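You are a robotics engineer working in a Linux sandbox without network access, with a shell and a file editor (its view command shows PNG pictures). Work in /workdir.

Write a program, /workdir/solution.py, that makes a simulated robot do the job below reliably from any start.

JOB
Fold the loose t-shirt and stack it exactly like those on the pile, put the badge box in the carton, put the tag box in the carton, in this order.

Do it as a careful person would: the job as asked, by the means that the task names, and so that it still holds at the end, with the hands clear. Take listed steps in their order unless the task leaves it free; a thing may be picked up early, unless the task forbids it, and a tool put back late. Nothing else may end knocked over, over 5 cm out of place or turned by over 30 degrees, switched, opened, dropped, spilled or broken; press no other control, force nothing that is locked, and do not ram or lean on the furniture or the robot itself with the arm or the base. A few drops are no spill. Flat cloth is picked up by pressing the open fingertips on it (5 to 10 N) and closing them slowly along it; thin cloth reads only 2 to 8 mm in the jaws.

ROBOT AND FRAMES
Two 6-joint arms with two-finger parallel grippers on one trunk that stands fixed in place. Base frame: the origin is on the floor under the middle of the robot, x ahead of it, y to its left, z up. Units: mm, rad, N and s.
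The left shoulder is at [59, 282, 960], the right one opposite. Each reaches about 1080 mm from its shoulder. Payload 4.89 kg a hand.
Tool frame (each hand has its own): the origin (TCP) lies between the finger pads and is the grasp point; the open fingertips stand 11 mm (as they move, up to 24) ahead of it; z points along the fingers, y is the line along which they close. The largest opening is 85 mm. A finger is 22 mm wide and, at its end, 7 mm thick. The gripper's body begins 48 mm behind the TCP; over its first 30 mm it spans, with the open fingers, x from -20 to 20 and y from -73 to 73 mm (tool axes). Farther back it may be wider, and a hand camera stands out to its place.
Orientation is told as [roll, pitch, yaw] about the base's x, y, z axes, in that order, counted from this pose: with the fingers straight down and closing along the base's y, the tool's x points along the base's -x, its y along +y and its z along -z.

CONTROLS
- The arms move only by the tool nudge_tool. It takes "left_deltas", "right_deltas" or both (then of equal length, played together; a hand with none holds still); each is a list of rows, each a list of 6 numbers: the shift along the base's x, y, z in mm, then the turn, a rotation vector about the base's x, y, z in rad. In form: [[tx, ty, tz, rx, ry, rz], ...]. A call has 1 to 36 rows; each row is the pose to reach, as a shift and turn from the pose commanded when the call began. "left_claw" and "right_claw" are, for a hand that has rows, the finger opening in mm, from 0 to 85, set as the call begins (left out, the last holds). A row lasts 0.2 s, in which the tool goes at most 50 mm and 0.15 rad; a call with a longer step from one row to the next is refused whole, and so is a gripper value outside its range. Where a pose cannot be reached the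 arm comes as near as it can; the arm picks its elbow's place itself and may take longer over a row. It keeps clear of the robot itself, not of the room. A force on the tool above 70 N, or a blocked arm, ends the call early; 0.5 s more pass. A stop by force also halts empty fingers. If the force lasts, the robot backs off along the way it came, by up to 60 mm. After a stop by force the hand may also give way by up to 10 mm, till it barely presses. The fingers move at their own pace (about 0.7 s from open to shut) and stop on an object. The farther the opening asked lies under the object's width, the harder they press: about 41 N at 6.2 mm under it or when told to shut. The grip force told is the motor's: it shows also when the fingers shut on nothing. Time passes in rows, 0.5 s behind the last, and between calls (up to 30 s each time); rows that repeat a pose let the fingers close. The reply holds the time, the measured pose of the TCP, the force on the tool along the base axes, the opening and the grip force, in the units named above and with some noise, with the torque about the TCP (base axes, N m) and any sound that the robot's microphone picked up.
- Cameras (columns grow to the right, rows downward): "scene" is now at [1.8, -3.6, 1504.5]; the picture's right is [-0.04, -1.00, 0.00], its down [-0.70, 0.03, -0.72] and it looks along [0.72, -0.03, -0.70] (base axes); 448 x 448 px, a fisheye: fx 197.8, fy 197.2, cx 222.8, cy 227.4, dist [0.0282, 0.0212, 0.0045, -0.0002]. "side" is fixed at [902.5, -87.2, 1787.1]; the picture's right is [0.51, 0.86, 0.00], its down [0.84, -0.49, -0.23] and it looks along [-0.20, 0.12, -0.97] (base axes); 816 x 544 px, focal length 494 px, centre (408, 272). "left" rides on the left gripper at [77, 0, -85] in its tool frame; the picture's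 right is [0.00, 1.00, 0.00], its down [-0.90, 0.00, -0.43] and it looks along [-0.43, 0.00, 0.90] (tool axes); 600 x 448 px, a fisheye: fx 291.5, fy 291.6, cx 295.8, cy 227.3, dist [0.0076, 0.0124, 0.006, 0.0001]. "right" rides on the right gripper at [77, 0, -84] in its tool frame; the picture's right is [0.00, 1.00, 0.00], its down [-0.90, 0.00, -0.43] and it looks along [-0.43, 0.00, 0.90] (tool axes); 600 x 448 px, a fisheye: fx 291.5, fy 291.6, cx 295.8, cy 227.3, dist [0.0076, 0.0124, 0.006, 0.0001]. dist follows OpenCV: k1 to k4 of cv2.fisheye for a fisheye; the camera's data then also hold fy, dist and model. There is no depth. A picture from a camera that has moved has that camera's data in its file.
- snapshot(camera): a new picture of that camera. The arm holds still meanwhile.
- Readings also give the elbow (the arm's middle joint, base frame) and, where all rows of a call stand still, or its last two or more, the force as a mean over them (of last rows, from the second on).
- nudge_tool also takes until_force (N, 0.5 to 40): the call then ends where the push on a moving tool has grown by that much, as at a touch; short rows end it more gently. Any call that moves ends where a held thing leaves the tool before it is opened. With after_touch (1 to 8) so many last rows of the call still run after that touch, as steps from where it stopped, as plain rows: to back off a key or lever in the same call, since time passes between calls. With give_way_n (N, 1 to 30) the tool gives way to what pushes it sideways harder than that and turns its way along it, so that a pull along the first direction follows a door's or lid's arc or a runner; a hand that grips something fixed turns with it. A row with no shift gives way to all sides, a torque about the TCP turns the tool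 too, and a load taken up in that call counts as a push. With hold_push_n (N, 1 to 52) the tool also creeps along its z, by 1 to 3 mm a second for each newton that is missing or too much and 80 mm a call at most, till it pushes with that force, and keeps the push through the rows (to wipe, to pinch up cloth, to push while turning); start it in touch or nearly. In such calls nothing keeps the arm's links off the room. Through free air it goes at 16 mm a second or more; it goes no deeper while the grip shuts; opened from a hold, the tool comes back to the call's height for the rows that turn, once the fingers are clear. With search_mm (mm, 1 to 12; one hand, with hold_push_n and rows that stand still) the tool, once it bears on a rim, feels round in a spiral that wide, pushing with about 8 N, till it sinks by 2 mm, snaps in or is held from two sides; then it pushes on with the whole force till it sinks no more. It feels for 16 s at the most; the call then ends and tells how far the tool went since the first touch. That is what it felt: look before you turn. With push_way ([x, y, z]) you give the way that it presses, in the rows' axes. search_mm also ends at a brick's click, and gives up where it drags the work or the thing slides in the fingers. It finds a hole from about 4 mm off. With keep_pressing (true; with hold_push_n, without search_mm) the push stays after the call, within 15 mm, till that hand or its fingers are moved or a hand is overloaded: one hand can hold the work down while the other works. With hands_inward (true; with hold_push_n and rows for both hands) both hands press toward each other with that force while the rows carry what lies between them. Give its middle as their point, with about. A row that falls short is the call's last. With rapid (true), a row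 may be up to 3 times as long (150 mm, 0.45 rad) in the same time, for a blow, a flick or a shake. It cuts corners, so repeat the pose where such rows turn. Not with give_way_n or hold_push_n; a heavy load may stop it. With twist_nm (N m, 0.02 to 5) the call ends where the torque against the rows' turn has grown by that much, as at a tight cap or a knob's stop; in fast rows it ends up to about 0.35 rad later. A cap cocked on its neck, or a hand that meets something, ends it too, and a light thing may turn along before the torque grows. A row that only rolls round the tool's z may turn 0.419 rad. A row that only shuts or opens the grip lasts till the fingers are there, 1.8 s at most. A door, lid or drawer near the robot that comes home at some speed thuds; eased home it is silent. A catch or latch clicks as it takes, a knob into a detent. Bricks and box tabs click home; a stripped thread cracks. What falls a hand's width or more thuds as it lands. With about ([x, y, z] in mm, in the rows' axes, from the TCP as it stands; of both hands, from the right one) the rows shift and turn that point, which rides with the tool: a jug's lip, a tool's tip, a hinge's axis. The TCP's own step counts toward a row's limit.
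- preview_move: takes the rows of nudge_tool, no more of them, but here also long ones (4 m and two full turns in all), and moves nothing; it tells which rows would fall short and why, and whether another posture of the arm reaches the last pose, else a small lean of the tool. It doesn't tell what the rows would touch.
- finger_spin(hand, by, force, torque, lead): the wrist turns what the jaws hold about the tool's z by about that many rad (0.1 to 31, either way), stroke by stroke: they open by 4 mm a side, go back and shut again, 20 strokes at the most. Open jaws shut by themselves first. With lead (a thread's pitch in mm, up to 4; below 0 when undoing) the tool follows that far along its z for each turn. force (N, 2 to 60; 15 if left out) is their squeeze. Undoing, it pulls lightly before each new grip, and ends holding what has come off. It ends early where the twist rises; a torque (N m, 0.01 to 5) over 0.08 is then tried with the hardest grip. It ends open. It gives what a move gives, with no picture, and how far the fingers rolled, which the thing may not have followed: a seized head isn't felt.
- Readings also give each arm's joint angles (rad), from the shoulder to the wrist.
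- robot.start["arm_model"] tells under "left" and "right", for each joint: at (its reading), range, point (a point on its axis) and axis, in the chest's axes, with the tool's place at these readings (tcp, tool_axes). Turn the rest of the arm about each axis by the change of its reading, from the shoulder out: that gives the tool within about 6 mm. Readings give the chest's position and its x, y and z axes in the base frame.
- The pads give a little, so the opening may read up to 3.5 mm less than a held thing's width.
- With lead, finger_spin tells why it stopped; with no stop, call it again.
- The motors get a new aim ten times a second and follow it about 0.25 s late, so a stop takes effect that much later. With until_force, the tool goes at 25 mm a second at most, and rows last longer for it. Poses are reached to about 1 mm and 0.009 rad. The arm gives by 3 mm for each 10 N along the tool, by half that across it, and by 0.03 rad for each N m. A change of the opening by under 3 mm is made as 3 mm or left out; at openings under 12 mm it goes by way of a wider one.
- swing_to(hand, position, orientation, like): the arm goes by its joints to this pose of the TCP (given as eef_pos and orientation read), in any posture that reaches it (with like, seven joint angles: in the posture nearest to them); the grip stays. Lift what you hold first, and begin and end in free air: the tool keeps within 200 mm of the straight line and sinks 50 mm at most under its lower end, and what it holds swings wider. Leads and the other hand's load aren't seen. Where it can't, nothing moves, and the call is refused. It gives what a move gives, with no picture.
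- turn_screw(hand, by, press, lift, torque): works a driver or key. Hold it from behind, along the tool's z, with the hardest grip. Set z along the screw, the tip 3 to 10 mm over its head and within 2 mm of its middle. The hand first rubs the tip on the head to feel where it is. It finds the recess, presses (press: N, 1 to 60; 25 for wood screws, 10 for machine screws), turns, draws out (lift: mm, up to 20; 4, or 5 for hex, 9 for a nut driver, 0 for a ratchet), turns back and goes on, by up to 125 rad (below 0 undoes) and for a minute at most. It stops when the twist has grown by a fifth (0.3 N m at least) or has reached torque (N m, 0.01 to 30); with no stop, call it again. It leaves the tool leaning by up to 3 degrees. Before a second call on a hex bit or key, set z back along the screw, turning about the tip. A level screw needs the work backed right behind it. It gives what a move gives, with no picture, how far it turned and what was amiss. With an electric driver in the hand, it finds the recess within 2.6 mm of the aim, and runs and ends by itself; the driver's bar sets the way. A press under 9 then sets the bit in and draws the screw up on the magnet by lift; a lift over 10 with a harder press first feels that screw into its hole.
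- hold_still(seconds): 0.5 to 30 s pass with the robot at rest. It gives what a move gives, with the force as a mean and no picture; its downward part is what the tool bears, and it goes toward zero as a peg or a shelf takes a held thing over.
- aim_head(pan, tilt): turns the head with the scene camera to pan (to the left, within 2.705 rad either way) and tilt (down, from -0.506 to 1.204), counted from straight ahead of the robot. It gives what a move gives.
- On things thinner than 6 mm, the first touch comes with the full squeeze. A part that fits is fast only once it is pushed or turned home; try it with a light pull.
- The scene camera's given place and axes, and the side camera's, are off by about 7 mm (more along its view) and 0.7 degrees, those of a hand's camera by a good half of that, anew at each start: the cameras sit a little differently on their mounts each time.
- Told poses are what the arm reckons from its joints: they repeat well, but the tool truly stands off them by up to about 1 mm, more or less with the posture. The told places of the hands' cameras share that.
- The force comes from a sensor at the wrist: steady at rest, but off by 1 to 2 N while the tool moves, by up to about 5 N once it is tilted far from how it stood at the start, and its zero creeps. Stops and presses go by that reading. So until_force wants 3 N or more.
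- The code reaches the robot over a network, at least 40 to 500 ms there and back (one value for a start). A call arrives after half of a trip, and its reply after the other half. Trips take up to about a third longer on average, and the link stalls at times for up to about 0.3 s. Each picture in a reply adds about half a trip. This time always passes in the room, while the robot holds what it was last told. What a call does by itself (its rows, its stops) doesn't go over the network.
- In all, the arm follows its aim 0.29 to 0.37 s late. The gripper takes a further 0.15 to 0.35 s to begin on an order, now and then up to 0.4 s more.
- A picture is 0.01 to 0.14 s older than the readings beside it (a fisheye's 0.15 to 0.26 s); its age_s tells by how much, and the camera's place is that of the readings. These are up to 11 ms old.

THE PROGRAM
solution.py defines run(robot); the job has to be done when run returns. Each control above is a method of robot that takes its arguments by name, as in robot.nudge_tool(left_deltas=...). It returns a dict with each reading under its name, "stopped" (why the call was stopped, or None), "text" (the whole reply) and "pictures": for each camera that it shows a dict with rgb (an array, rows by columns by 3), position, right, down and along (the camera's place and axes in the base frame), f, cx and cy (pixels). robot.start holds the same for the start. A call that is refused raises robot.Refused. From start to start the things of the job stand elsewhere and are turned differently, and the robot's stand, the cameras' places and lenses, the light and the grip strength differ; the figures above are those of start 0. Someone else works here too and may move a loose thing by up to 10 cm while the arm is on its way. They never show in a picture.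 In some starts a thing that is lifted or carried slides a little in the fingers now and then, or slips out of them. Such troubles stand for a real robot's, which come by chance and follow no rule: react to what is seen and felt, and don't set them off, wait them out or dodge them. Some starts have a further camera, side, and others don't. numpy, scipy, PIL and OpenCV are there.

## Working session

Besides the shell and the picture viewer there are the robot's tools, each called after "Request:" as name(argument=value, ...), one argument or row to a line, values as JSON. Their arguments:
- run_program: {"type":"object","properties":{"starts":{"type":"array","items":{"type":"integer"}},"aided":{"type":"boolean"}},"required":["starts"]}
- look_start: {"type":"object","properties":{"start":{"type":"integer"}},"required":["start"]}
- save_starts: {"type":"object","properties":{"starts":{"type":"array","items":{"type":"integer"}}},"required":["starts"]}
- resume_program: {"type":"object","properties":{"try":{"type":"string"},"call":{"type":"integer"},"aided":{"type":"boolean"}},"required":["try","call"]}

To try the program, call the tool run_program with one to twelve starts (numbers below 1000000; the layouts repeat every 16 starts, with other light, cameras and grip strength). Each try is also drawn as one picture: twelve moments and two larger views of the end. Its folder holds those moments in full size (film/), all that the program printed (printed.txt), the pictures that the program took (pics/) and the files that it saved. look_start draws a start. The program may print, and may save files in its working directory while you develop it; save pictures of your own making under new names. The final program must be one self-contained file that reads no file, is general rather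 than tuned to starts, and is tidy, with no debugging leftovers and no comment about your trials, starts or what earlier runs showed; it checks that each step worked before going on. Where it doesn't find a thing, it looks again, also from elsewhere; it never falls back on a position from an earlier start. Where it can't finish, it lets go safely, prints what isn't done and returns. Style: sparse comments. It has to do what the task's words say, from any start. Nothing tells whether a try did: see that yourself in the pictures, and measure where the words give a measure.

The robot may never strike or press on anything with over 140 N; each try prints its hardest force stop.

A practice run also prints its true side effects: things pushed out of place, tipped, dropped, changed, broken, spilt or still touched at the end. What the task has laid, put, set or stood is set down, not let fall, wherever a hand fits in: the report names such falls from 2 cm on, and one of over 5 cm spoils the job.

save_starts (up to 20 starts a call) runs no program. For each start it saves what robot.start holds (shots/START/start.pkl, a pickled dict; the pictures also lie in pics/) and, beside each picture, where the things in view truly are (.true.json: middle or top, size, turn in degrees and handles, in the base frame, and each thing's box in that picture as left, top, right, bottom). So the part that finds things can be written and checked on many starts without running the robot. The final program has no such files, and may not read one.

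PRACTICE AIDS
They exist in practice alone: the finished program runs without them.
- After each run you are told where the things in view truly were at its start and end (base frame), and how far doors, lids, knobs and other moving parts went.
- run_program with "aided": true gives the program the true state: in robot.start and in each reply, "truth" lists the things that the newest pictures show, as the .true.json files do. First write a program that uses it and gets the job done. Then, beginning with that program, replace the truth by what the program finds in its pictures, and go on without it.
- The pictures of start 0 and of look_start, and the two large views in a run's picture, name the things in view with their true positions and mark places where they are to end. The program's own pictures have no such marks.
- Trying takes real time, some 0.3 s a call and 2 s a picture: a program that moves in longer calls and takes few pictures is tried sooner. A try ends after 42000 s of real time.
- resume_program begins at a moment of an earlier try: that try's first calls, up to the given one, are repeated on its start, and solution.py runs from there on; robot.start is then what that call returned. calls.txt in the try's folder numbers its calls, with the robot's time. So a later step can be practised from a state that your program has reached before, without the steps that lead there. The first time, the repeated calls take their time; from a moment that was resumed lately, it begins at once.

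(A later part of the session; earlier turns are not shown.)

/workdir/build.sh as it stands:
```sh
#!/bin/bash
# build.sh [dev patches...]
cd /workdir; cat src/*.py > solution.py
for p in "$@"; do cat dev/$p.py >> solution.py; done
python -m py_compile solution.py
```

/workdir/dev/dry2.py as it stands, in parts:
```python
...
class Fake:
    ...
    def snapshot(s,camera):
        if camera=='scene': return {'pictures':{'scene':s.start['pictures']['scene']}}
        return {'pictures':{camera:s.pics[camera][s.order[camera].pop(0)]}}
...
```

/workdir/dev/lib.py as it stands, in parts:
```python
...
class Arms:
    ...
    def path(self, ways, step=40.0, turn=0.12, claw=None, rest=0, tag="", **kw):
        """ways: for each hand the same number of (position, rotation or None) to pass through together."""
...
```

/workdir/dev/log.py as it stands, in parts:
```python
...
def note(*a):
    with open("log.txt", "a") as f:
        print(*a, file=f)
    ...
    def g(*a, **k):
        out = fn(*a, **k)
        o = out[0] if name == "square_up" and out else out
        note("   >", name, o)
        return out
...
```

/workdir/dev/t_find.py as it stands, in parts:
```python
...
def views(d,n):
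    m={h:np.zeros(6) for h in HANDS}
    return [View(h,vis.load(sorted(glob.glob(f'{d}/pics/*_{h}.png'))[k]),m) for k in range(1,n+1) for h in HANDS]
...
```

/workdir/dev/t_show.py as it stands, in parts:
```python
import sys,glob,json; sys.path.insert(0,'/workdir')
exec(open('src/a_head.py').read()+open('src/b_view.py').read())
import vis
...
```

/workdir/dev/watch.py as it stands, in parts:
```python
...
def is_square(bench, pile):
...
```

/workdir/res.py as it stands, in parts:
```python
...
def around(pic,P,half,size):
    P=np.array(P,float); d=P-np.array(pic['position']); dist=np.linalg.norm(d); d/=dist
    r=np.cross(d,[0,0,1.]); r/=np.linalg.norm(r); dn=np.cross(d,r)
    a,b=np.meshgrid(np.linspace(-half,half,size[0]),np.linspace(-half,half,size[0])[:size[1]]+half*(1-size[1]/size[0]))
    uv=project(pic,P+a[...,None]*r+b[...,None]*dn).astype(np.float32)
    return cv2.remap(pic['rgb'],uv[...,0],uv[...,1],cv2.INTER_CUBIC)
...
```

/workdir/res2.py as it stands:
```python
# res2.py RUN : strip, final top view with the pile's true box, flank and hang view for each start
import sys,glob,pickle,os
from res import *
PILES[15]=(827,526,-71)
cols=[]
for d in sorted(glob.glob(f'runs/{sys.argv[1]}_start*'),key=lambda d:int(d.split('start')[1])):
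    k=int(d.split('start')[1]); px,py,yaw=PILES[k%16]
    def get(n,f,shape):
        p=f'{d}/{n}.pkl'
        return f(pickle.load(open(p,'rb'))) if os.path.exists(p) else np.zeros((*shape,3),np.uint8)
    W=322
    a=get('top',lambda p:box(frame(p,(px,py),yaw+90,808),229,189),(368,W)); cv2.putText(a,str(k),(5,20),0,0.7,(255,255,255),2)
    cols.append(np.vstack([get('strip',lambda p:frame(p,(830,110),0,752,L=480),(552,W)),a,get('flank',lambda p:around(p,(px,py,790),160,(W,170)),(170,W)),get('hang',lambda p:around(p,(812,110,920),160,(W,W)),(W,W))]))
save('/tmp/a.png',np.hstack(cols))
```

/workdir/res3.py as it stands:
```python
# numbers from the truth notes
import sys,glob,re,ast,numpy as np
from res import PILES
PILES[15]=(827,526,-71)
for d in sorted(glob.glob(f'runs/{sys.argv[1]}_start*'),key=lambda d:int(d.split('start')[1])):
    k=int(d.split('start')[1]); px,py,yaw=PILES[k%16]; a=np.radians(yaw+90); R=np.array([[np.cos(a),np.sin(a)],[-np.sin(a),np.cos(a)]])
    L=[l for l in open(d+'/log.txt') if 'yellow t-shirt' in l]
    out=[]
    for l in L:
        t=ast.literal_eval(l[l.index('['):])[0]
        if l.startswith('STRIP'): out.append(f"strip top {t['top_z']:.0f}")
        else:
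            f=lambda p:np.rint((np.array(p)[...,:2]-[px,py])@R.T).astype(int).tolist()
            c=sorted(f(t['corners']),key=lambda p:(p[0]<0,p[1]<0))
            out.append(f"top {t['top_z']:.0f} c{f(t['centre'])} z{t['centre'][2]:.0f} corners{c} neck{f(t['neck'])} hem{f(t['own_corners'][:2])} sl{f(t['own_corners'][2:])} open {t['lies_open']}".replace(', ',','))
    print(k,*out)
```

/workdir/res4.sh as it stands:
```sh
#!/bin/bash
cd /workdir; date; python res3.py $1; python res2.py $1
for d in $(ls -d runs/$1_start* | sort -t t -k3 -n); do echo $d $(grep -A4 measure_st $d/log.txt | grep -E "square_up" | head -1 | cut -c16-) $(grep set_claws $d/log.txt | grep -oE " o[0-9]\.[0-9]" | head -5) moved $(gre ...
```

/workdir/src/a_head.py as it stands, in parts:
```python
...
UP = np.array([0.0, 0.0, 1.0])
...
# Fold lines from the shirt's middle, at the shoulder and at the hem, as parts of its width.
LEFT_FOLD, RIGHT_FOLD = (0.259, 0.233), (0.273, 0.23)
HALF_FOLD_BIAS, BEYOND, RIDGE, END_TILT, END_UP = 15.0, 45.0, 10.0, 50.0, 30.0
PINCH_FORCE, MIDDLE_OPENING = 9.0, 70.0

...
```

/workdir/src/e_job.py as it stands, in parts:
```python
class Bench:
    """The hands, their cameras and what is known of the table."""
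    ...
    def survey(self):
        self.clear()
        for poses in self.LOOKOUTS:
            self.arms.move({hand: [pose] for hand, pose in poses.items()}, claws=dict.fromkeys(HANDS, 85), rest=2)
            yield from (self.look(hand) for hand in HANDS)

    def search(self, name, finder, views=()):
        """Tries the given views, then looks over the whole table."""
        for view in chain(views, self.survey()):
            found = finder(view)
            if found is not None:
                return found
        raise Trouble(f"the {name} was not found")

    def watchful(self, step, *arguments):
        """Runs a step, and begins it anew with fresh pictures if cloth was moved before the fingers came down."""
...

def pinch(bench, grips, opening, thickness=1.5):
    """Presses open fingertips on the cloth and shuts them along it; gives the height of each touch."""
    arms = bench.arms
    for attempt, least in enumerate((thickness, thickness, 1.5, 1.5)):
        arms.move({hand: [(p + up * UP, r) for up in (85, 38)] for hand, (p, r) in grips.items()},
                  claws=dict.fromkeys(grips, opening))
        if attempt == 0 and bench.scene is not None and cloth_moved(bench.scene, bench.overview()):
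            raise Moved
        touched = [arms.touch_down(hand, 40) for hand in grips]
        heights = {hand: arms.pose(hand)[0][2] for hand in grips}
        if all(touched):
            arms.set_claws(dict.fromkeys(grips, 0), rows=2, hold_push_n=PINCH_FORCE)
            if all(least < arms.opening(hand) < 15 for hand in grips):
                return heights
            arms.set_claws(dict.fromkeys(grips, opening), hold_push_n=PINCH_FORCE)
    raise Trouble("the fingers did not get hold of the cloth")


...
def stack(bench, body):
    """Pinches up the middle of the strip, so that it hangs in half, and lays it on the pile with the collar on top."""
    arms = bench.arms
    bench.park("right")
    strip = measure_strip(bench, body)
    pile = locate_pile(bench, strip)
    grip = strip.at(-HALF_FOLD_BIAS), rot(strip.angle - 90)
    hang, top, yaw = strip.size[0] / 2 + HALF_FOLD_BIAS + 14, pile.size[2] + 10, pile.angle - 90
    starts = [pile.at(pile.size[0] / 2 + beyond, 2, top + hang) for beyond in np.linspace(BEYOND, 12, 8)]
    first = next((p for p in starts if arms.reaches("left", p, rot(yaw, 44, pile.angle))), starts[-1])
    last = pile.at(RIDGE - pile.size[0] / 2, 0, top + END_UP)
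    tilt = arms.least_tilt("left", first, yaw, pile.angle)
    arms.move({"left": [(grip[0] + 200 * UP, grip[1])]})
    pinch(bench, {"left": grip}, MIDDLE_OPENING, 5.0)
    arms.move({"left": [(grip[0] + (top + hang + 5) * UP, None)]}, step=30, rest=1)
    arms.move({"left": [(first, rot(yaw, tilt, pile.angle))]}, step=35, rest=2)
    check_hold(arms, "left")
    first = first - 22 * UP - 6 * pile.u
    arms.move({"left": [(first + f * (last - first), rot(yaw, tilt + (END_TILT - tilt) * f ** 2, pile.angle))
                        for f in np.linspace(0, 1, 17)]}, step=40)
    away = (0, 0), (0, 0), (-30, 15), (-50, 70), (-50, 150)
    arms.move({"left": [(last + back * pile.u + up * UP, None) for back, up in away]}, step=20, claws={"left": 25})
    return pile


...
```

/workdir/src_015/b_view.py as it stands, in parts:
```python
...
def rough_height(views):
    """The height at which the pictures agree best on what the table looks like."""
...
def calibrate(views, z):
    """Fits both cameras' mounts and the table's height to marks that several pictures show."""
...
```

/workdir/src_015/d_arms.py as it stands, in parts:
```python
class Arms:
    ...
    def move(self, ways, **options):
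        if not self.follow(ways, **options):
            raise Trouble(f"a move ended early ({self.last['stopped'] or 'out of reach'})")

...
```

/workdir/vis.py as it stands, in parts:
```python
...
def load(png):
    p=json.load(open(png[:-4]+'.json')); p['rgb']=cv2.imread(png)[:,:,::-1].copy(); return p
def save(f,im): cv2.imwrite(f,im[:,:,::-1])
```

Request:
run_program(
  starts=[60,61,62,63,64,66],
  aided=true,
)

```text
start 60: the program ran to its end; ended at 206 s after 110 calls; force stops 0; side effects: none; picture: runs/017_start60/film.png
truly, at the start (base frame, mm): yellow t-shirt middle [841.0, 99.0, 747.0], its own corners (two of the hem, then the upper outer ends) [[610.0, 265.0, 747.0], [610.0, -68.0, 747.0], [956.0, -154.0, 748.0], [956.0, 351.0, 748.0]], the middle of its top edge [1044.0, 99.0, 747.0], 100% lying open; badge box middle [842.0, -166.0, 758.0], turned -102.0 degrees; order carton top [894.0, -322.0, 749.0], turned -96.0 degrees; tag box middle [695.0, 350.0, 758.0], turned -66.0 degrees; carton middle [894.0, -322.0, 767.0], turned -96.0 degrees
truly, at the end (base frame, mm): yellow t-shirt middle [958.0, 520.0, 805.0], its own corners (two of the hem, then the upper outer ends) [[1010.0, 521.0, 792.0], [1019.0, 501.0, 800.0], [1008.0, 530.0, 808.0], [1011.0, 448.0, 816.0]], the middle of its top edge [1057.0, 475.0, 788.0], 25% lying open; badge box middle [923.0, -323.0, 762.0], turned 174.0 degrees; order carton top [894.0, -322.0, 749.0], turned -96.0 degrees; tag box middle [851.0, -315.0, 762.0], turned -96.0 degrees; carton middle [894.0, -322.0, 767.0], turned -96.0 degrees; folded yellow t-shirt middle [963.0, 516.0, 776.0], turned -107.0 degrees

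start 61: the program ran to its end; ended at 227 s after 111 calls; force stops 0; side effects: none; picture: runs/017_start61/film.png
truly, at the start (base frame, mm): yellow t-shirt middle [841.0, 99.0, 747.0], its own corners (two of the hem, then the upper outer ends) [[610.0, 266.0, 747.0], [610.0, -67.0, 747.0], [956.0, -153.0, 748.0], [956.0, 351.0, 748.0]], the middle of its top edge [1044.0, 99.0, 747.0], 100% lying open; badge box middle [823.0, -151.0, 758.0], turned -59.0 degrees; order carton top [875.0, -328.0, 749.0], turned -104.0 degrees; tag box middle [744.0, 316.0, 758.0], turned -100.0 degrees; carton middle [875.0, -328.0, 767.0], turned -104.0 degrees; folded yellow t-shirt middle [851.0, 490.0, 776.0], turned -94.0 degrees; folded yellow t-shirt middle [849.0, 489.0, 755.0], turned -97.0 degrees
truly, at the end (base frame, mm): yellow t-shirt middle [850.0, 484.0, 806.0], its own corners (two of the hem, then the upper outer ends) [[924.0, 483.0, 801.0], [915.0, 481.0, 806.0], [904.0, 531.0, 813.0], [912.0, 426.0, 797.0]], the middle of its top edge [961.0, 464.0, 807.0], 25% lying open; badge box middle [903.0, -335.0, 762.0], turned -14.0 degrees; order carton top [876.0, -328.0, 749.0], turned -104.0 degrees; tag box middle [835.0, -318.0, 762.0], turned -104.0 degrees; folded yellow t-shirt middle [851.0, 490.0, 776.0], turned -94.0 degrees; folded yellow t-shirt middle [849.0, 489.0, 755.0], turned -97.0 degrees; carton middle [876.0, -328.0, 767.0], turned -104.0 degrees

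start 62: the program ran to its end; ended at 224 s after 113 calls; force stops 0; side effects: none; picture: runs/017_start62/film.png
truly, at the start (base frame, mm): yellow t-shirt middle [841.0, 99.0, 747.0], its own corners (two of the hem, then the upper outer ends) [[610.0, 265.0, 747.0], [610.0, -68.0, 747.0], [956.0, -154.0, 748.0], [956.0, 351.0, 748.0]], the middle of its top edge [1044.0, 99.0, 747.0], 100% lying open; badge box middle [734.0, -141.0, 758.0], turned -113.0 degrees; order carton top [958.0, -259.0, 749.0], turned -108.0 degrees; tag box middle [761.0, 343.0, 758.0], turned -99.0 degrees; folded yellow t-shirt middle [966.0, 467.0, 776.0], turned -78.0 degrees; folded yellow t-shirt middle [965.0, 477.0, 755.0], turned -80.0 degrees
truly, at the end (base frame, mm): yellow t-shirt middle [965.0, 464.0, 801.0], its own corners (two of the hem, then the upper outer ends) [[1026.0, 495.0, 793.0], [1035.0, 486.0, 792.0], [1015.0, 519.0, 803.0], [1034.0, 417.0, 806.0]], the middle of its top edge [1083.0, 480.0, 786.0], 27% lying open; badge box middle [987.0, -268.0, 762.0], turned 162.0 degrees; order carton top [959.0, -259.0, 749.0], turned -108.0 degrees; tag box middle [929.0, -249.0, 762.0], turned -108.0 degrees; folded yellow t-shirt middle [966.0, 467.0, 776.0], turned -78.0 degrees

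start 63: the program ran to its end; ended at 249 s after 111 calls; force stops 0; side effects: none; picture: runs/017_start63/film.png
truly, at the start (base frame, mm): yellow t-shirt middle [841.0, 99.0, 747.0], its own corners (two of the hem, then the upper outer ends) [[610.0, 266.0, 747.0], [610.0, -67.0, 747.0], [956.0, -153.0, 748.0], [956.0, 351.0, 748.0]], the middle of its top edge [1044.0, 99.0, 747.0], 100% lying open; badge box middle [850.0, -162.0, 758.0], turned -92.0 degrees; order carton top [871.0, -342.0, 749.0], turned -75.0 degrees; tag box middle [682.0, 313.0, 758.0], turned -71.0 degrees; folded yellow t-shirt middle [827.0, 526.0, 776.0], turned -71.0 degrees; carton middle [871.0, -342.0, 767.0], turned -75.0 degrees; folded yellow t-shirt middle [825.0, 532.0, 755.0], turned -74.0 degrees
truly, at the end (base frame, mm): yellow t-shirt middle [826.0, 523.0, 802.0], its own corners (two of the hem, then the upper outer ends) [[896.0, 571.0, 800.0], [898.0, 543.0, 791.0], [860.0, 578.0, 800.0], [888.0, 466.0, 811.0]], the middle of its top edge [937.0, 557.0, 788.0], 26% lying open; badge box middle [907.0, -333.0, 762.0], turned -166.0 degrees; order carton top [871.0, -342.0, 749.0], turned -75.0 degrees; tag box middle [834.0, -353.0, 762.0], turned 14.0 degrees; folded yellow t-shirt middle [827.0, 526.0, 776.0], turned -71.0 degrees; folded yellow t-shirt middle [825.0, 532.0, 755.0], turned -74.0 degrees; carton middle [871.0, -342.0, 767.0], turned -75.0 degrees

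start 64: the program ran to its end; ended at 214 s after 113 calls; force stops 0; side effects: none; picture: runs/017_start64/film.png
truly, at the start (base frame, mm): yellow t-shirt middle [841.0, 99.0, 747.0], its own corners (two of the hem, then the upper outer ends) [[610.0, 265.0, 747.0], [610.0, -68.0, 747.0], [956.0, -154.0, 748.0], [956.0, 351.0, 748.0]], the middle of its top edge [1044.0, 99.0, 747.0], 100% lying open; badge box middle [781.0, -135.0, 758.0], turned -101.0 degrees; order carton top [955.0, -259.0, 749.0], turned -74.0 degrees; tag box middle [714.0, 332.0, 758.0], turned -65.0 degrees; folded yellow t-shirt middle [769.0, 498.0, 776.0], turned -104.0 degrees; folded yellow t-shirt middle [767.0, 500.0, 755.0], turned -107.0 degrees; carton middle [955.0, -259.0, 767.0], turned -74.0 degrees
truly, at the end (base frame, mm): yellow t-shirt middle [764.0, 498.0, 803.0], its own corners (two of the hem, then the upper outer ends) [[845.0, 506.0, 791.0], [836.0, 479.0, 792.0], [829.0, 515.0, 798.0], [796.0, 421.0, 814.0]], the middle of its top edge [880.0, 472.0, 787.0], 26% lying open; badge box middle [986.0, -250.0, 762.0], turned -165.0 degrees; order carton top [956.0, -259.0, 749.0], turned -74.0 degrees; tag box middle [922.0, -267.0, 762.0], turned -75.0 degrees; folded yellow t-shirt middle [769.0, 498.0, 776.0], turned -104.0 degrees; folded yellow t-shirt middle [767.0, 500.0, 755.0], turned -107.0 degrees

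start 66: the program ran to its end; ended at 221 s after 113 calls; force stops 0; side effects: none; picture: runs/017_start66/film.png
truly, at the start (base frame, mm): yellow t-shirt middle [841.0, 99.0, 747.0], its own corners (two of the hem, then the upper outer ends) [[610.0, 265.0, 747.0], [610.0, -68.0, 747.0], [956.0, -154.0, 748.0], [956.0, 351.0, 748.0]], the middle of its top edge [1044.0, 99.0, 747.0], 100% lying open; badge box middle [679.0, -129.0, 758.0], turned -78.0 degrees; order carton top [959.0, -283.0, 749.0], turned -119.0 degrees; tag box middle [778.0, 381.0, 758.0], turned -79.0 degrees
truly, at the end (base frame, mm): yellow t-shirt middle [959.0, 514.0, 804.0], its own corners (two of the hem, then the upper outer ends) [[1018.0, 523.0, 788.0], [1039.0, 517.0, 794.0], [1002.0, 557.0, 806.0], [1005.0, 461.0, 801.0]], the middle of its top edge [1070.0, 508.0, 788.0], 24% lying open; badge box middle [985.0, -297.0, 762.0], turned -29.0 degrees; order carton top [960.0, -283.0, 749.0], turned -119.0 degrees; tag box middle [929.0, -264.0, 762.0], turned -119.0 degrees; folded yellow t-shirt middle [964.0, 514.0, 776.0], turned -88.0 degrees
```

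```bash
cd /workdir && ./res4.sh 017
```

```text
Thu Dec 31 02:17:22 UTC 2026
60 top 829 c[-6,2] z805 corners[[98,93],[121,-58],[-107,75],[-99,-77]] neck[102,-12] hem[[43,19],[58,2]] sl[[39,27],[66,-51]] open 0.25
61 top 836 c[-1,-5] z806 corners[[102,80],[103,-93],[-75,66],[-108,-79]] neck[111,-17] hem[[73,-1],[64,-4]] sl[[50,46],[65,-59]] open 0.25
62 top 826 c[-2,-3] z801 corners[[114,82],[107,-97],[-89,80],[-105,-79]] neck[117,-12] hem[[65,15],[71,4]] sl[[59,41],[56,-63]] open 0.27
63 top 825 c[-2,-3] z802 corners[[117,69],[106,-95],[-96,80],[-108,-77]] neck[114,-7] hem[[80,20],[73,-7]] sl[[48,38],[38,-77]] open 0.26
64 top 826 c[-5,-1] z803 corners[[108,84],[113,-78],[-103,78],[-106,-80]] neck[114,2] hem[[72,26],[70,-2]] sl[[54,31],[45,-68]] open 0.26
66 top 828 c[-5,0] z804 corners[[106,78],[112,-74],[-101,80],[-96,-74]] neck[106,-10] hem[[54,7],[75,0]] sl[[39,42],[39,-54]] open 0.24
runs/017_start60 o5.5 o4.3 moved 0 > is_square True
runs/017_start61 o4.8 o4.8 moved 0 > is_square True
runs/017_start62 o3.9 o3.9 moved 0 > is_square True
runs/017_start63 o3.6 o4.0 moved 0 > is_square True
runs/017_start64 o4.0 o3.6 moved 0 > is_square True
runs/017_start66 o4.1 o4.8 moved 0 > is_square True
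```

View /tmp/a.png

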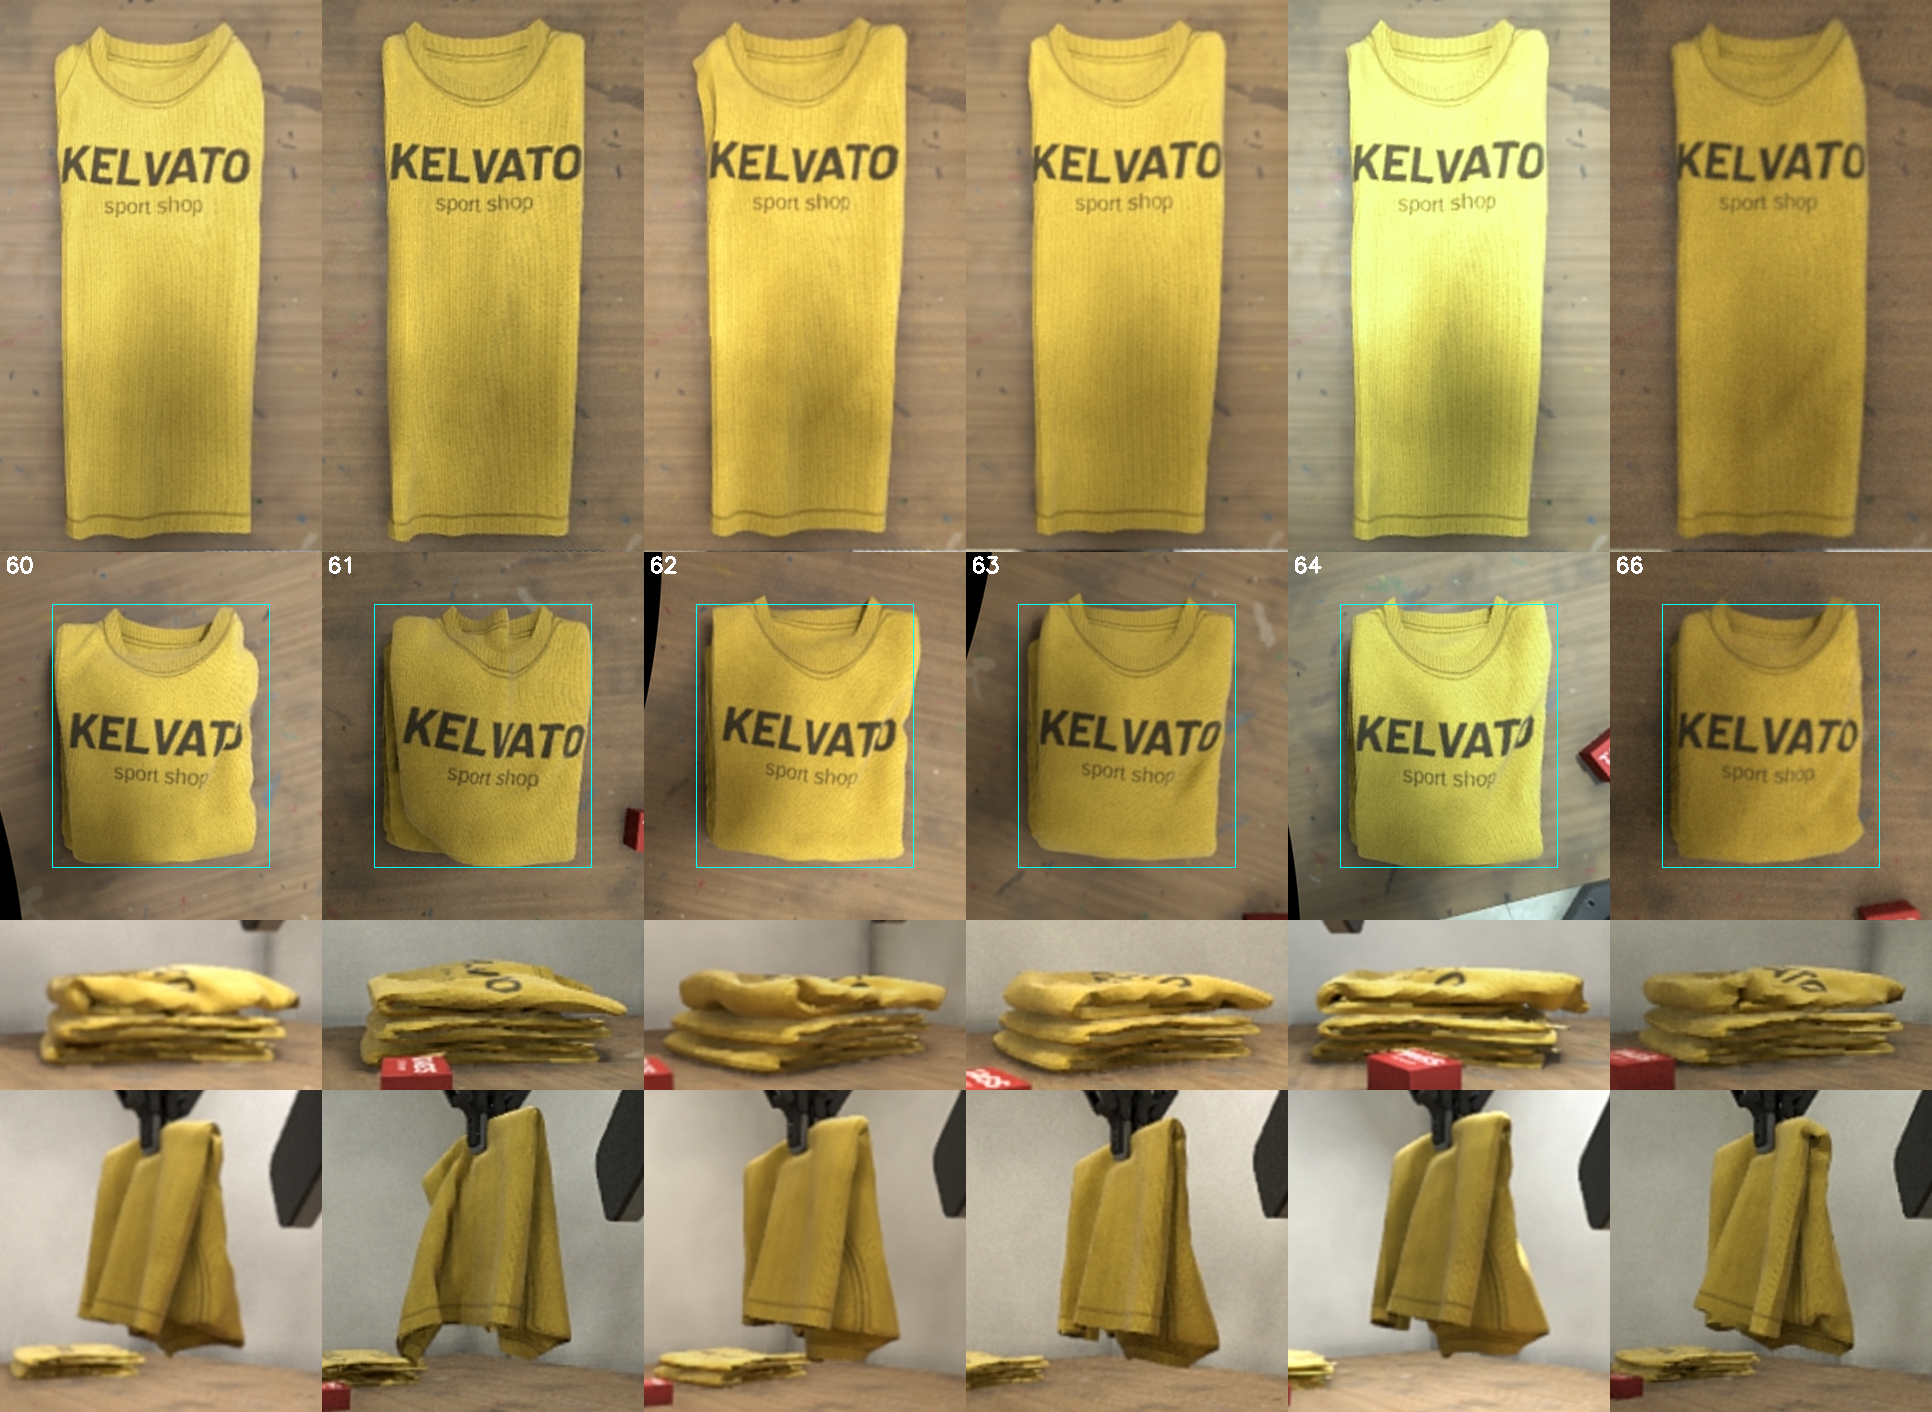

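```bash
cd /workdir && for k in 60 61 62 63 64 66; do echo == $k; grep -E "find_shirt|find_folded|square_up.*0\.0\]\)|set_claws|touch_down|play " runs/017_start$k/log.txt | head -22 | grep -vE "square_up B\(\[83|rise" | cut -c1-135 | grep -E "square_up|o[0-9]\.[0-9]|!" | head -9; done; cat dev/v01[2345].py
```

```text
== 60
[  19.9    79] touch_down l:[1007.2, 185.9, 771.9] F[-0.8, -0.3, 1.6] o40.3 g0.3 ! stopped in row 6 (left hand): the force on the tool 
[  21.7   120] touch_down r:[635.7, 177.8, 770.3] F[-0.3, 0.2, 2.0] o40.0 g0.0 ! stopped in row 6 (right hand): the force on the tool c
[  27.7   359] set_claws  l:[1009.7, 184.5, 772.9] F[-2.1, -1.3, 9.2] o5.5 g4.6 r:[636.6, 178.7, 771.3] F[1.0, 1.8, 8.4] o4.3 g4.9  
   > square_up B([823.5, 110.9, 750.3],-0.9,[441.0, 169.0, 0.0])
   > square_up B([959.3, 516.1, 773.3],344.9,[220.0, 176.0, 0.0])
[  59.9  1125] play       l:[810.4, 110.8, 765.4] F[-0.4, -0.4, 2.1] o70.8 g0.7 ! stopped in row 6 (left hand): the force on the tool c
[  63.3  1296] play       l:[809.7, 110.9, 772.9] F[1.2, -1.6, 8.4] o7.2 g15.0  
[  66.2  1436] play       l:[808.4, 111.8, 1041.9] F[0.1, -0.2, -0.8] o6.7 g13.7  
[  70.5  1613] play       l:[1081.6, 485.1, 1040.6] F[-0.7, -0.2, 0.1] o6.4 g12.9  
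== 61
[  22.2    83] touch_down l:[1005.6, 183.0, 772.1] F[0.3, 0.2, 0.8] o40.5 g0.2 ! stopped in row 5 (left hand): the force on the tool ch
[  24.1   124] touch_down r:[635.3, 175.8, 771.3] F[0.2, -0.1, 1.3] o40.5 g0.4 ! stopped in row 6 (right hand): the force on the tool c
[  30.1   322] set_claws  l:[1008.6, 182.4, 773.0] F[-1.2, 0.5, 9.5] o4.8 g7.3 r:[636.2, 176.2, 772.5] F[-0.1, 1.3, 9.1] o4.8 g3.9  
   > square_up B([827.0, 109.2, 751.3],-0.8,[444.0, 165.0, 0.0])
   > square_up B([848.4, 487.5, 774.3],356.6,[221.0, 178.0, 0.0])
[  67.7  1149] play       l:[812.0, 109.4, 765.3] F[0.2, 0.6, 2.3] o70.4 g0.7 ! stopped in row 6 (left hand): the force on the tool cha
[  71.3  1303] play       l:[812.6, 109.6, 772.4] F[0.8, 0.7, 9.4] o5.6 g17.8  
[  75.2  1456] play       l:[811.0, 110.0, 1043.5] F[0.7, 0.1, -0.5] o5.6 g17.5  
[  79.3  1611] play       l:[1004.0, 480.0, 1042.7] F[0.3, 0.4, -0.6] o5.6 g18.0  
== 62
[  21.6    81] touch_down l:[1005.7, 184.0, 772.1] F[-0.4, 0.0, 1.7] o39.8 g0.1 ! stopped in row 5 (left hand): the force on the tool c
[  23.4   121] touch_down r:[636.0, 177.3, 770.0] F[-0.2, 0.2, 1.5] o40.6 g0.1 ! stopped in row 5 (right hand): the force on the tool c
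[  29.4   355] set_claws  l:[1008.2, 183.4, 773.3] F[-2.0, 0.7, 9.3] o3.9 g31.0 r:[636.1, 177.7, 771.3] F[0.7, 2.2, 10.1] o3.9 g6.6  
   > square_up B([827.0, 110.6, 750.0],-1.0,[446.0, 164.0, 0.0])
   > square_up B([963.5, 464.5, 773.0],13.9,[220.0, 174.0, 0.0])
[  63.0  1124] play       l:[813.1, 111.4, 765.3] F[-0.4, 0.1, 2.7] o70.6 g0.9 ! stopped in row 6 (left hand): the force on the tool ch
[  66.4  1273] play       l:[813.6, 111.2, 772.8] F[1.9, 0.1, 7.8] o7.0 g19.6  
[  69.4  1393] play       l:[810.6, 110.6, 1043.7] F[0.3, 0.4, -0.5] o6.6 g18.3  
[  73.8  1565] play       l:[1086.2, 498.0, 1042.5] F[-0.7, -0.1, 0.5] o6.2 g17.5  
== 63
[  24.7    91] touch_down l:[1007.8, 183.3, 772.6] F[-0.7, -1.2, 1.5] o40.0 g0.2 ! stopped in row 5 (left hand): the force on the tool 
[  26.6   146] touch_down r:[636.4, 175.7, 770.7] F[-0.5, 0.1, 2.1] o40.0 g0.4 ! stopped in row 5 (right hand): the force on the tool c
[  33.0   393] set_claws  l:[1009.9, 182.8, 773.4] F[-1.1, -2.4, 8.9] o3.6 g10.2 r:[636.9, 175.3, 772.1] F[1.1, -0.5, 8.9] o4.0 g8.1  
   > square_up B([827.5, 110.0, 750.7],-1.6,[440.0, 161.5, 0.0])
   > square_up B([826.6, 524.8, 771.7],19.4,[220.0, 181.0, 0.0])
[  74.8  1164] play       l:[813.3, 110.5, 766.4] F[0.6, -0.2, 1.9] o70.4 g0.0 ! stopped in row 6 (left hand): the force on the tool ch
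[  78.0  1324] play       l:[814.7, 110.1, 773.9] F[1.6, -1.8, 9.1] o7.9 g25.7  
[  81.1  1471] play       l:[810.9, 110.5, 1038.2] F[0.5, 0.2, -1.8] o7.2 g22.3  
[  86.2  1676] play       l:[971.4, 578.9, 1037.8] F[0.5, -1.0, -1.0] o6.8 g22.1  
== 64
[  19.6    85] touch_down l:[1007.8, 184.3, 771.4] F[-0.3, 1.3, 0.4] o40.0 g0.1 ! stopped in row 6 (left hand): the force on the tool c
[  21.4   119] touch_down r:[635.7, 176.1, 771.3] F[-0.4, 0.0, 1.1] o40.0 g0.6 ! stopped in row 6 (right hand): the force on the tool c
[  27.3   320] set_claws  l:[1011.0, 184.0, 772.5] F[-2.5, 1.5, 8.5] o4.0 g12.4 r:[636.6, 176.5, 772.4] F[-0.5, -1.0, 9.3] o3.6 g10.7  
   > square_up B([827.0, 111.1, 751.3],-1.2,[446.0, 164.0, 0.0])
   > square_up B([766.5, 497.7, 774.3],347.4,[220.0, 176.0, 0.0])
[  61.3  1073] play       l:[813.3, 111.1, 765.4] F[-0.2, 0.3, 2.5] o70.4 g0.6 ! stopped in row 6 (left hand): the force on the tool ch
[  67.2  1339] play       l:[813.6, 111.0, 772.2] F[0.1, -0.8, 9.2] o6.8 g18.6  
[  70.1  1454] play       l:[811.5, 111.3, 1044.4] F[0.0, 0.6, -0.6] o6.8 g18.5  
[  73.6  1577] play       l:[917.3, 466.7, 1044.4] F[0.3, 0.0, -1.3] o6.8 g17.7  
== 66
[  20.6    89] touch_down l:[1008.6, 183.6, 773.1] F[0.5, 0.5, 1.3] o40.5 g0.2 ! stopped in row 6 (left hand): the force on the tool ch
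[  22.3   126] touch_down r:[636.8, 177.0, 771.1] F[-1.3, -0.7, 2.4] o40.5 g0.2 ! stopped in row 6 (right hand): the force on the tool 
[  28.3   328] set_claws  l:[1011.5, 183.4, 774.3] F[-2.1, -0.5, 8.6] o4.1 g8.2 r:[637.8, 177.0, 772.2] F[-1.0, 1.2, 8.7] o4.8 g3.9  
   > square_up B([826.0, 109.1, 751.1],-0.8,[441.0, 164.0, 0.0])
   > square_up B([963.5, 513.5, 775.1],2.8,[220.0, 177.0, 0.0])
[  63.6  1093] play       l:[812.0, 108.7, 767.5] F[0.0, 0.3, 2.8] o70.4 g1.3 ! stopped in row 6 (left hand): the force on the tool cha
[  66.8  1245] play       l:[812.0, 108.1, 774.9] F[0.2, -0.4, 10.7] o8.8 g22.7  
[  69.8  1387] play       l:[810.6, 109.9, 1042.9] F[0.1, -0.3, -0.1] o7.7 g20.5  
[  74.2  1584] play       l:[1084.9, 521.5, 1042.8] F[1.7, 0.7, -1.2] o7.7 g19.9  


BASE = dict(FOLD_LINE=(.255, .225), FOLD_SLACK=(17, 23), FOLD_PULL=(6, 2), FOLD_BOW=0, MIDDLE_OPENING=65, PINCH_FORCE=9, BEYOND=45, PINCH_ASIDE=6, RIDGE=9)
VAR = {
    1: dict(),
    2: dict(FOLD_BOW=-12),
    3: dict(FOLD_BOW=-12, PINCH_ASIDE=12),
    8: dict(FOLD_BOW=-6, MIDDLE_OPENING=50, RIDGE=6),
    12: dict(FOLD_LINE=(.245, .215), FOLD_SLACK=(24, 30), FOLD_BOW=-6),
    14: dict(FOLD_BOW=-6, END_TILT=30, PINCH_ASIDE=2),
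}


BASE = dict(FOLD_LINE=(.266, .228), FOLD_SLACK=(25, 27), FOLD_PULL=(2, 0), FOLD_BOW=8, MIDDLE_OPENING=65, PINCH_FORCE=9, BEYOND=45, PINCH_ASIDE=8, RIDGE=9)
WIDE = dict(FOLD_LINE=(.266, .24), FOLD_SLACK=(25, 30), PINCH_ASIDE=12)
VAR = {
    7: dict(),
    9: dict(END_TILT=30, RIDGE=15),
    10: dict(FOLD_PULL=(8, 5), FOLD_BOW=12),
    13: WIDE,
    0: dict(WIDE, END_TILT=30, RIDGE=15),
    4: dict(WIDE, FOLD_PULL=(8, 5), FOLD_BOW=12),
}


BASE = dict(FOLD_LINE=(.268, .2), FOLD_SLACK=(23, 22), FOLD_PULL=(2, 0), FOLD_BOW=5, MIDDLE_OPENING=65, PINCH_FORCE=9, BEYOND=45, PINCH_ASIDE=2, RIDGE=9)
VAR = {
    5: dict(),
    6: dict(END_TILT=30, RIDGE=15),
    11: dict(MIDDLE_OPENING=75, RIDGE=12),
    15: dict(MIDDLE_OPENING=75, END_TILT=30, RIDGE=18),
    1: dict(MIDDLE_OPENING=85, RIDGE=15),
    3: dict(MIDDLE_OPENING=85, END_TILT=30, RIDGE=21),
}


BASE = dict()
def F(l0, l1, r0, r1, **k): return dict(LEFT_FOLD=(l0 / 331, l1 / 331), RIGHT_FOLD=(r0 / 331, r1 / 331), **k)
VAR = {
    5: F(85, 78, 90, 76), 11: F(85, 78, 90, 76),
    6: F(87, 63, 91, 78, PINCH_ASIDE=-3), 3: F(87, 63, 91, 78, PINCH_ASIDE=-3),
    15: F(87, 72, 92, 68), 1: F(87, 72, 92, 68),
}
```

```bash
cd /workdir && cat > dev/t_hang.py <<'EOF'
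import sys,glob,re,pickle,os,ast; sys.path.insert(0,'/workdir')
from res import *
rows=[]
for d in sorted(glob.glob('runs/01[1-9]_start*')+glob.glob('runs/02*_start*')):
    if not os.path.exists(d+'/hang.pkl'): continue
    L=open(d+'/log.txt').read().split('\n')
    W=[float(re.search(r',\[4\d\d\.\d, ([\d.]+), 0',l).group(1)) for l in L if re.search(r'square_up.*,\[4\d\d\.\d, (1\d\d\.\d), 0',l)]
    o=[(float(m.group(2)),float(m.group(3)),float(m.group(1))) for l in L for m in [re.search(r'play +l:\[8\d\d\.\d, ([\d.]+), 7[67]\d\.\d\].* o(\d+\.\d) g([\d.]+)',l)] if m and float(m.group(2))<15]
    top=[ast.literal_eval(l[l.index('['):])[0]['top_z'] for l in L if 'yellow t-shirt' in l and not l.startswith('STRIP')]
    if o: rows.append((o[-1][0],o[-1][1],W[0] if W else 0,top[0] if top else 0,len(o),d))
rows.sort()
ims=[]
for r in rows:
    a=around(pickle.load(open(r[-1]+'/hang.pkl','rb')),(812,110,920),160,(230,230)).copy()
    cv2.putText(a,f'o{r[0]} g{r[1]:.0f} W{r[2]:.0f}',(3,200),0,0.55,(0,0,255),2); cv2.putText(a,f'top{r[3]:.0f} n{r[4]} {r[-1][5:].replace("start","")}',(3,222),0,0.55,(0,0,255),2); ims.append(a)
while len(ims)%8: ims.append(ims[0]*0)
save('/tmp/m.png',np.vstack([np.hstack(ims[i:i+8]) for i in range(0,len(ims),8)]))
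EOF
python dev/t_hang.py
```

```text
(no output)
```

View /tmp/m.png

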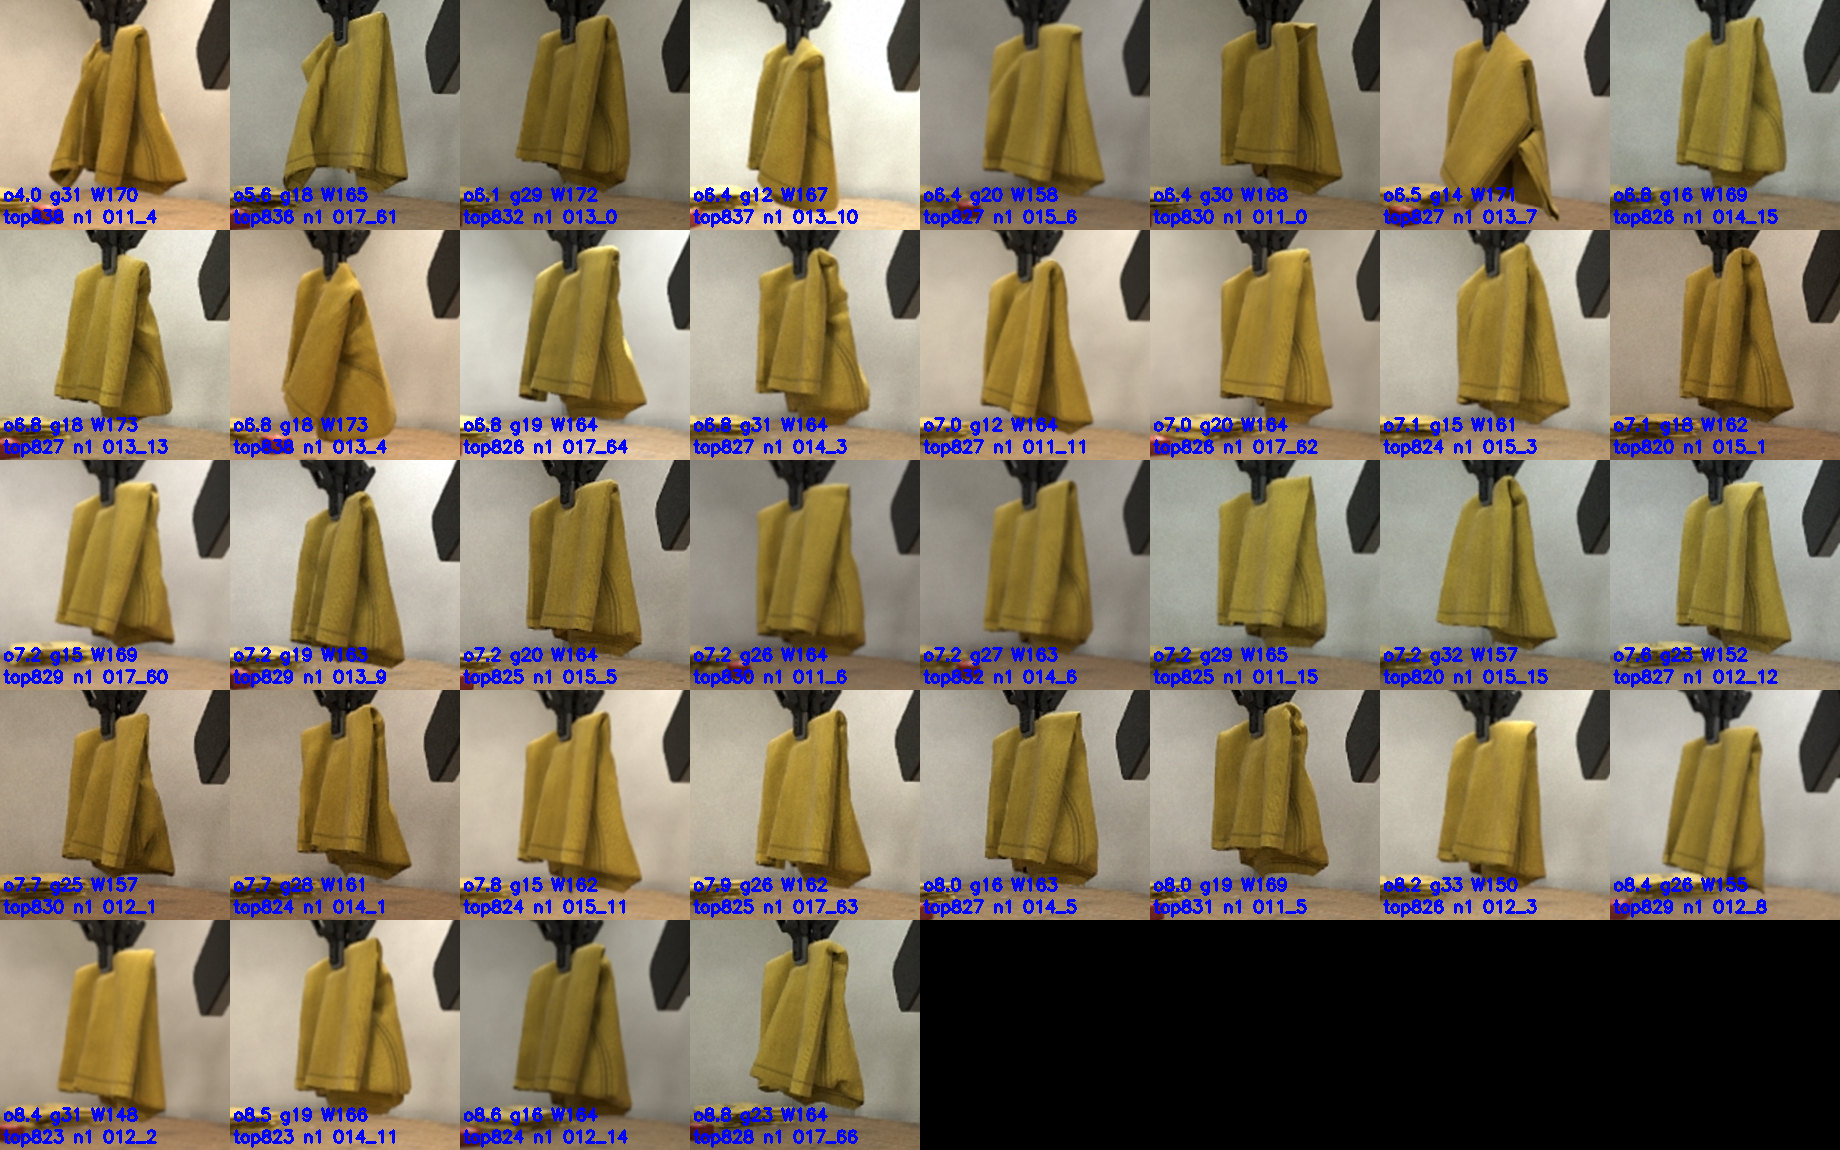

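```bash
cd /workdir && python - <<'EOF'
def sub(path, old, new):
    s=open(path).read(); assert s.count(old)==1, (path, old); open(path,'w').write(s.replace(old,new))
sub('src/a_head.py','(0.259, 0.233), (0.273, 0.23)','(0.263, 0.218), (0.278, 0.205)')
E='src/e_job.py'
sub(E,'''def pinch(bench, grips, opening, thickness=1.5):
    """Presses open fingertips on the cloth and shuts them along it; gives the height of each touch."""
    arms = bench.arms
    for attempt, least in enumerate((thickness, thickness, 1.5, 1.5)):
        arms.move({hand: [(p + up * UP, r) for up in (85, 38)] for hand, (p, r) in grips.items()},''','''def pinch(bench, grips, opening, thickness=1.5, aside=0.0):
    """Presses open fingertips on the cloth and shuts them along it, anew and aside if they hold too little.

    Gives the height of each touch."""
    arms = bench.arms
    for attempt, (least, shift) in enumerate(((thickness, 0), (thickness, aside), (1.5, aside), (1.5, 0))):
        arms.move({hand: [(p + shift + up * UP, r) for up in (85, 38)] for hand, (p, r) in grips.items()},''')
sub(E,'MIDDLE_OPENING, 5.0)','MIDDLE_OPENING, ALL_LAYERS, 6 * strip.v)')
sub(E,'beyond, 2, top','beyond, 5, top')
sub('src/a_head.py','PINCH_FORCE, MIDDLE_OPENING = 9.0, 70.0','PINCH_FORCE, MIDDLE_OPENING, ALL_LAYERS = 9.0, 70.0, 6.0')
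EOF
cat dev/var.py dev/shirt_only.py dev/which.py
```

```text
SIG = {0: [620, 280, 1059], 1: [663, 256, 1071], 2: [681, 332, 988], 3: [691, 224, 986], 4: [580, 254, 1039], 5: [654, 220, 1072], 6: [698, 366, 1045], 7: [577, 231, 1075], 8: [721, 357, 993], 9: [519, 212, 980], 10: [623, 337, 1002], 11: [667, 281, 1032], 12: [574, 232, 1022], 13: [385, 618, 993], 14: [527, 191, 1034], 15: [623, 210, 1039]}


def run(robot):
    p = np.array(robot.start["left_eef_pos"]); k = min(SIG, key=lambda k: np.linalg.norm(p - SIG[k]))
    globals().update(BASE); globals().update(VAR.get(k, {})); note(k, BASE, VAR.get(k))
    if not PINCH_FORCE:
        def set_claws(self, claws, rows=1, **o):
            if o.pop("hold_push_n", None) is not None:
                self.play({h: [(self.aim[h][0] - 1.5 * UP, self.aim[h][1])] for h in claws}, pressing=True); rows = 4
                self.play({hand: [self.aim[hand]] * rows for hand in claws}, claws, **o)
                return
            self.play({hand: [self.aim[hand]] * rows for hand in claws}, claws, pressing=True, **o)
        Arms.set_claws = set_claws
    bench = Bench(robot)
    try:
        views = list(bench.survey())
        bench.table = calibrate(views, calibrate(views, rough_height(views[:4])))
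        body = fold_sides(bench, views)
        note("STRIP", [t for t in robot.snapshot(camera="scene").get("truth", []) if t["name"] == "yellow t-shirt"])
        check_stack(bench, stack(bench, body, views))
    except (Trouble, robot.Refused) as trouble:
        print("stopped", trouble)

SIG = {0: [620, 280, 1059], 1: [663, 256, 1071], 2: [681, 332, 988], 3: [691, 224, 986], 4: [580, 254, 1039], 5: [654, 220, 1072], 6: [698, 366, 1045], 7: [577, 231, 1075], 8: [721, 357, 993], 9: [519, 212, 980], 10: [623, 337, 1002], 11: [667, 281, 1032], 12: [574, 232, 1022], 13: [385, 618, 993], 14: [527, 191, 1034], 15: [623, 210, 1039]}
PILES = {0: (769, 498, -104), 1: (912, 499, -106), 2: (964, 514, -88), 3: (881, 532, -106), 4: (774, 520, -101), 5: (770, 505, -69), 6: (800, 522, -87), 7: (938, 502, -74), 8: (971, 482, -111), 9: (878, 503, -105), 10: (887, 528, -98), 11: (816, 511, -85), 12: (963, 516, -107), 13: (851, 489, -94), 14: (966, 467, -78)}


def which(robot):
    p = np.array(robot.start["left_eef_pos"])
    return min(SIG, key=lambda k: np.linalg.norm(p - SIG[k]))
```

```bash
cd /workdir && cat > dev/shirt_only.py <<'EOF'


class Once:
    def __init__(s): s.n = 0
    def __lt__(s, o):
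        s.n += 1
        return s.n > 1 and 6.0 < o


def run(robot):
    p = np.array(robot.start["left_eef_pos"]); k = min(SIG, key=lambda k: np.linalg.norm(p - SIG[k]))
    globals().update(BASE); globals().update(VAR.get(k, {})); note(k, BASE, VAR.get(k))
    if ALL_LAYERS is None: globals()["ALL_LAYERS"] = Once()
    bench = Bench(robot)
    try:
        bench.views = views = list(bench.survey())
        bench.table = calibrate(views, calibrate(views, rough_height(views[:4])))
        body = bench.watchful(fold_sides)
        note("STRIP", [t for t in robot.snapshot(camera="scene").get("truth", []) if t["name"] == "yellow t-shirt"])
        is_square(bench, bench.watchful(stack, body))
    except (Trouble, robot.Refused) as trouble:
        print("stopped", trouble)
EOF
cat > dev/v018.py <<'EOF'


BASE = dict()
VAR = {4: dict(ALL_LAYERS=None), 9: dict(ALL_LAYERS=None)}
EOF
cat > res4.sh <<'EOF'
#!/bin/bash
cd /workdir; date; python res3.py $1; python res2.py $1
for d in $(ls -d runs/$1_start* | sort -t t -k3 -n); do echo $d $(grep -E "square_up.*,\[4[0-9.]+, 1[0-9.]+, 0" $d/log.txt | head -1 | cut -c16-) $(grep -E "play +l:\[8.*, 7[67].\..\].* o[0-9]\.[0-9]" $d/log.txt | grep -oE " o[0-9]\.[0-9]") moved $(grep -c "cloth_moved True" $d/log.txt) $(grep is_square $d/log.txt | grep '>') $(cat $d/printed.txt); done
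EOF
./build.sh log watch var v018 shirt_only
```

```text
(no output)
```

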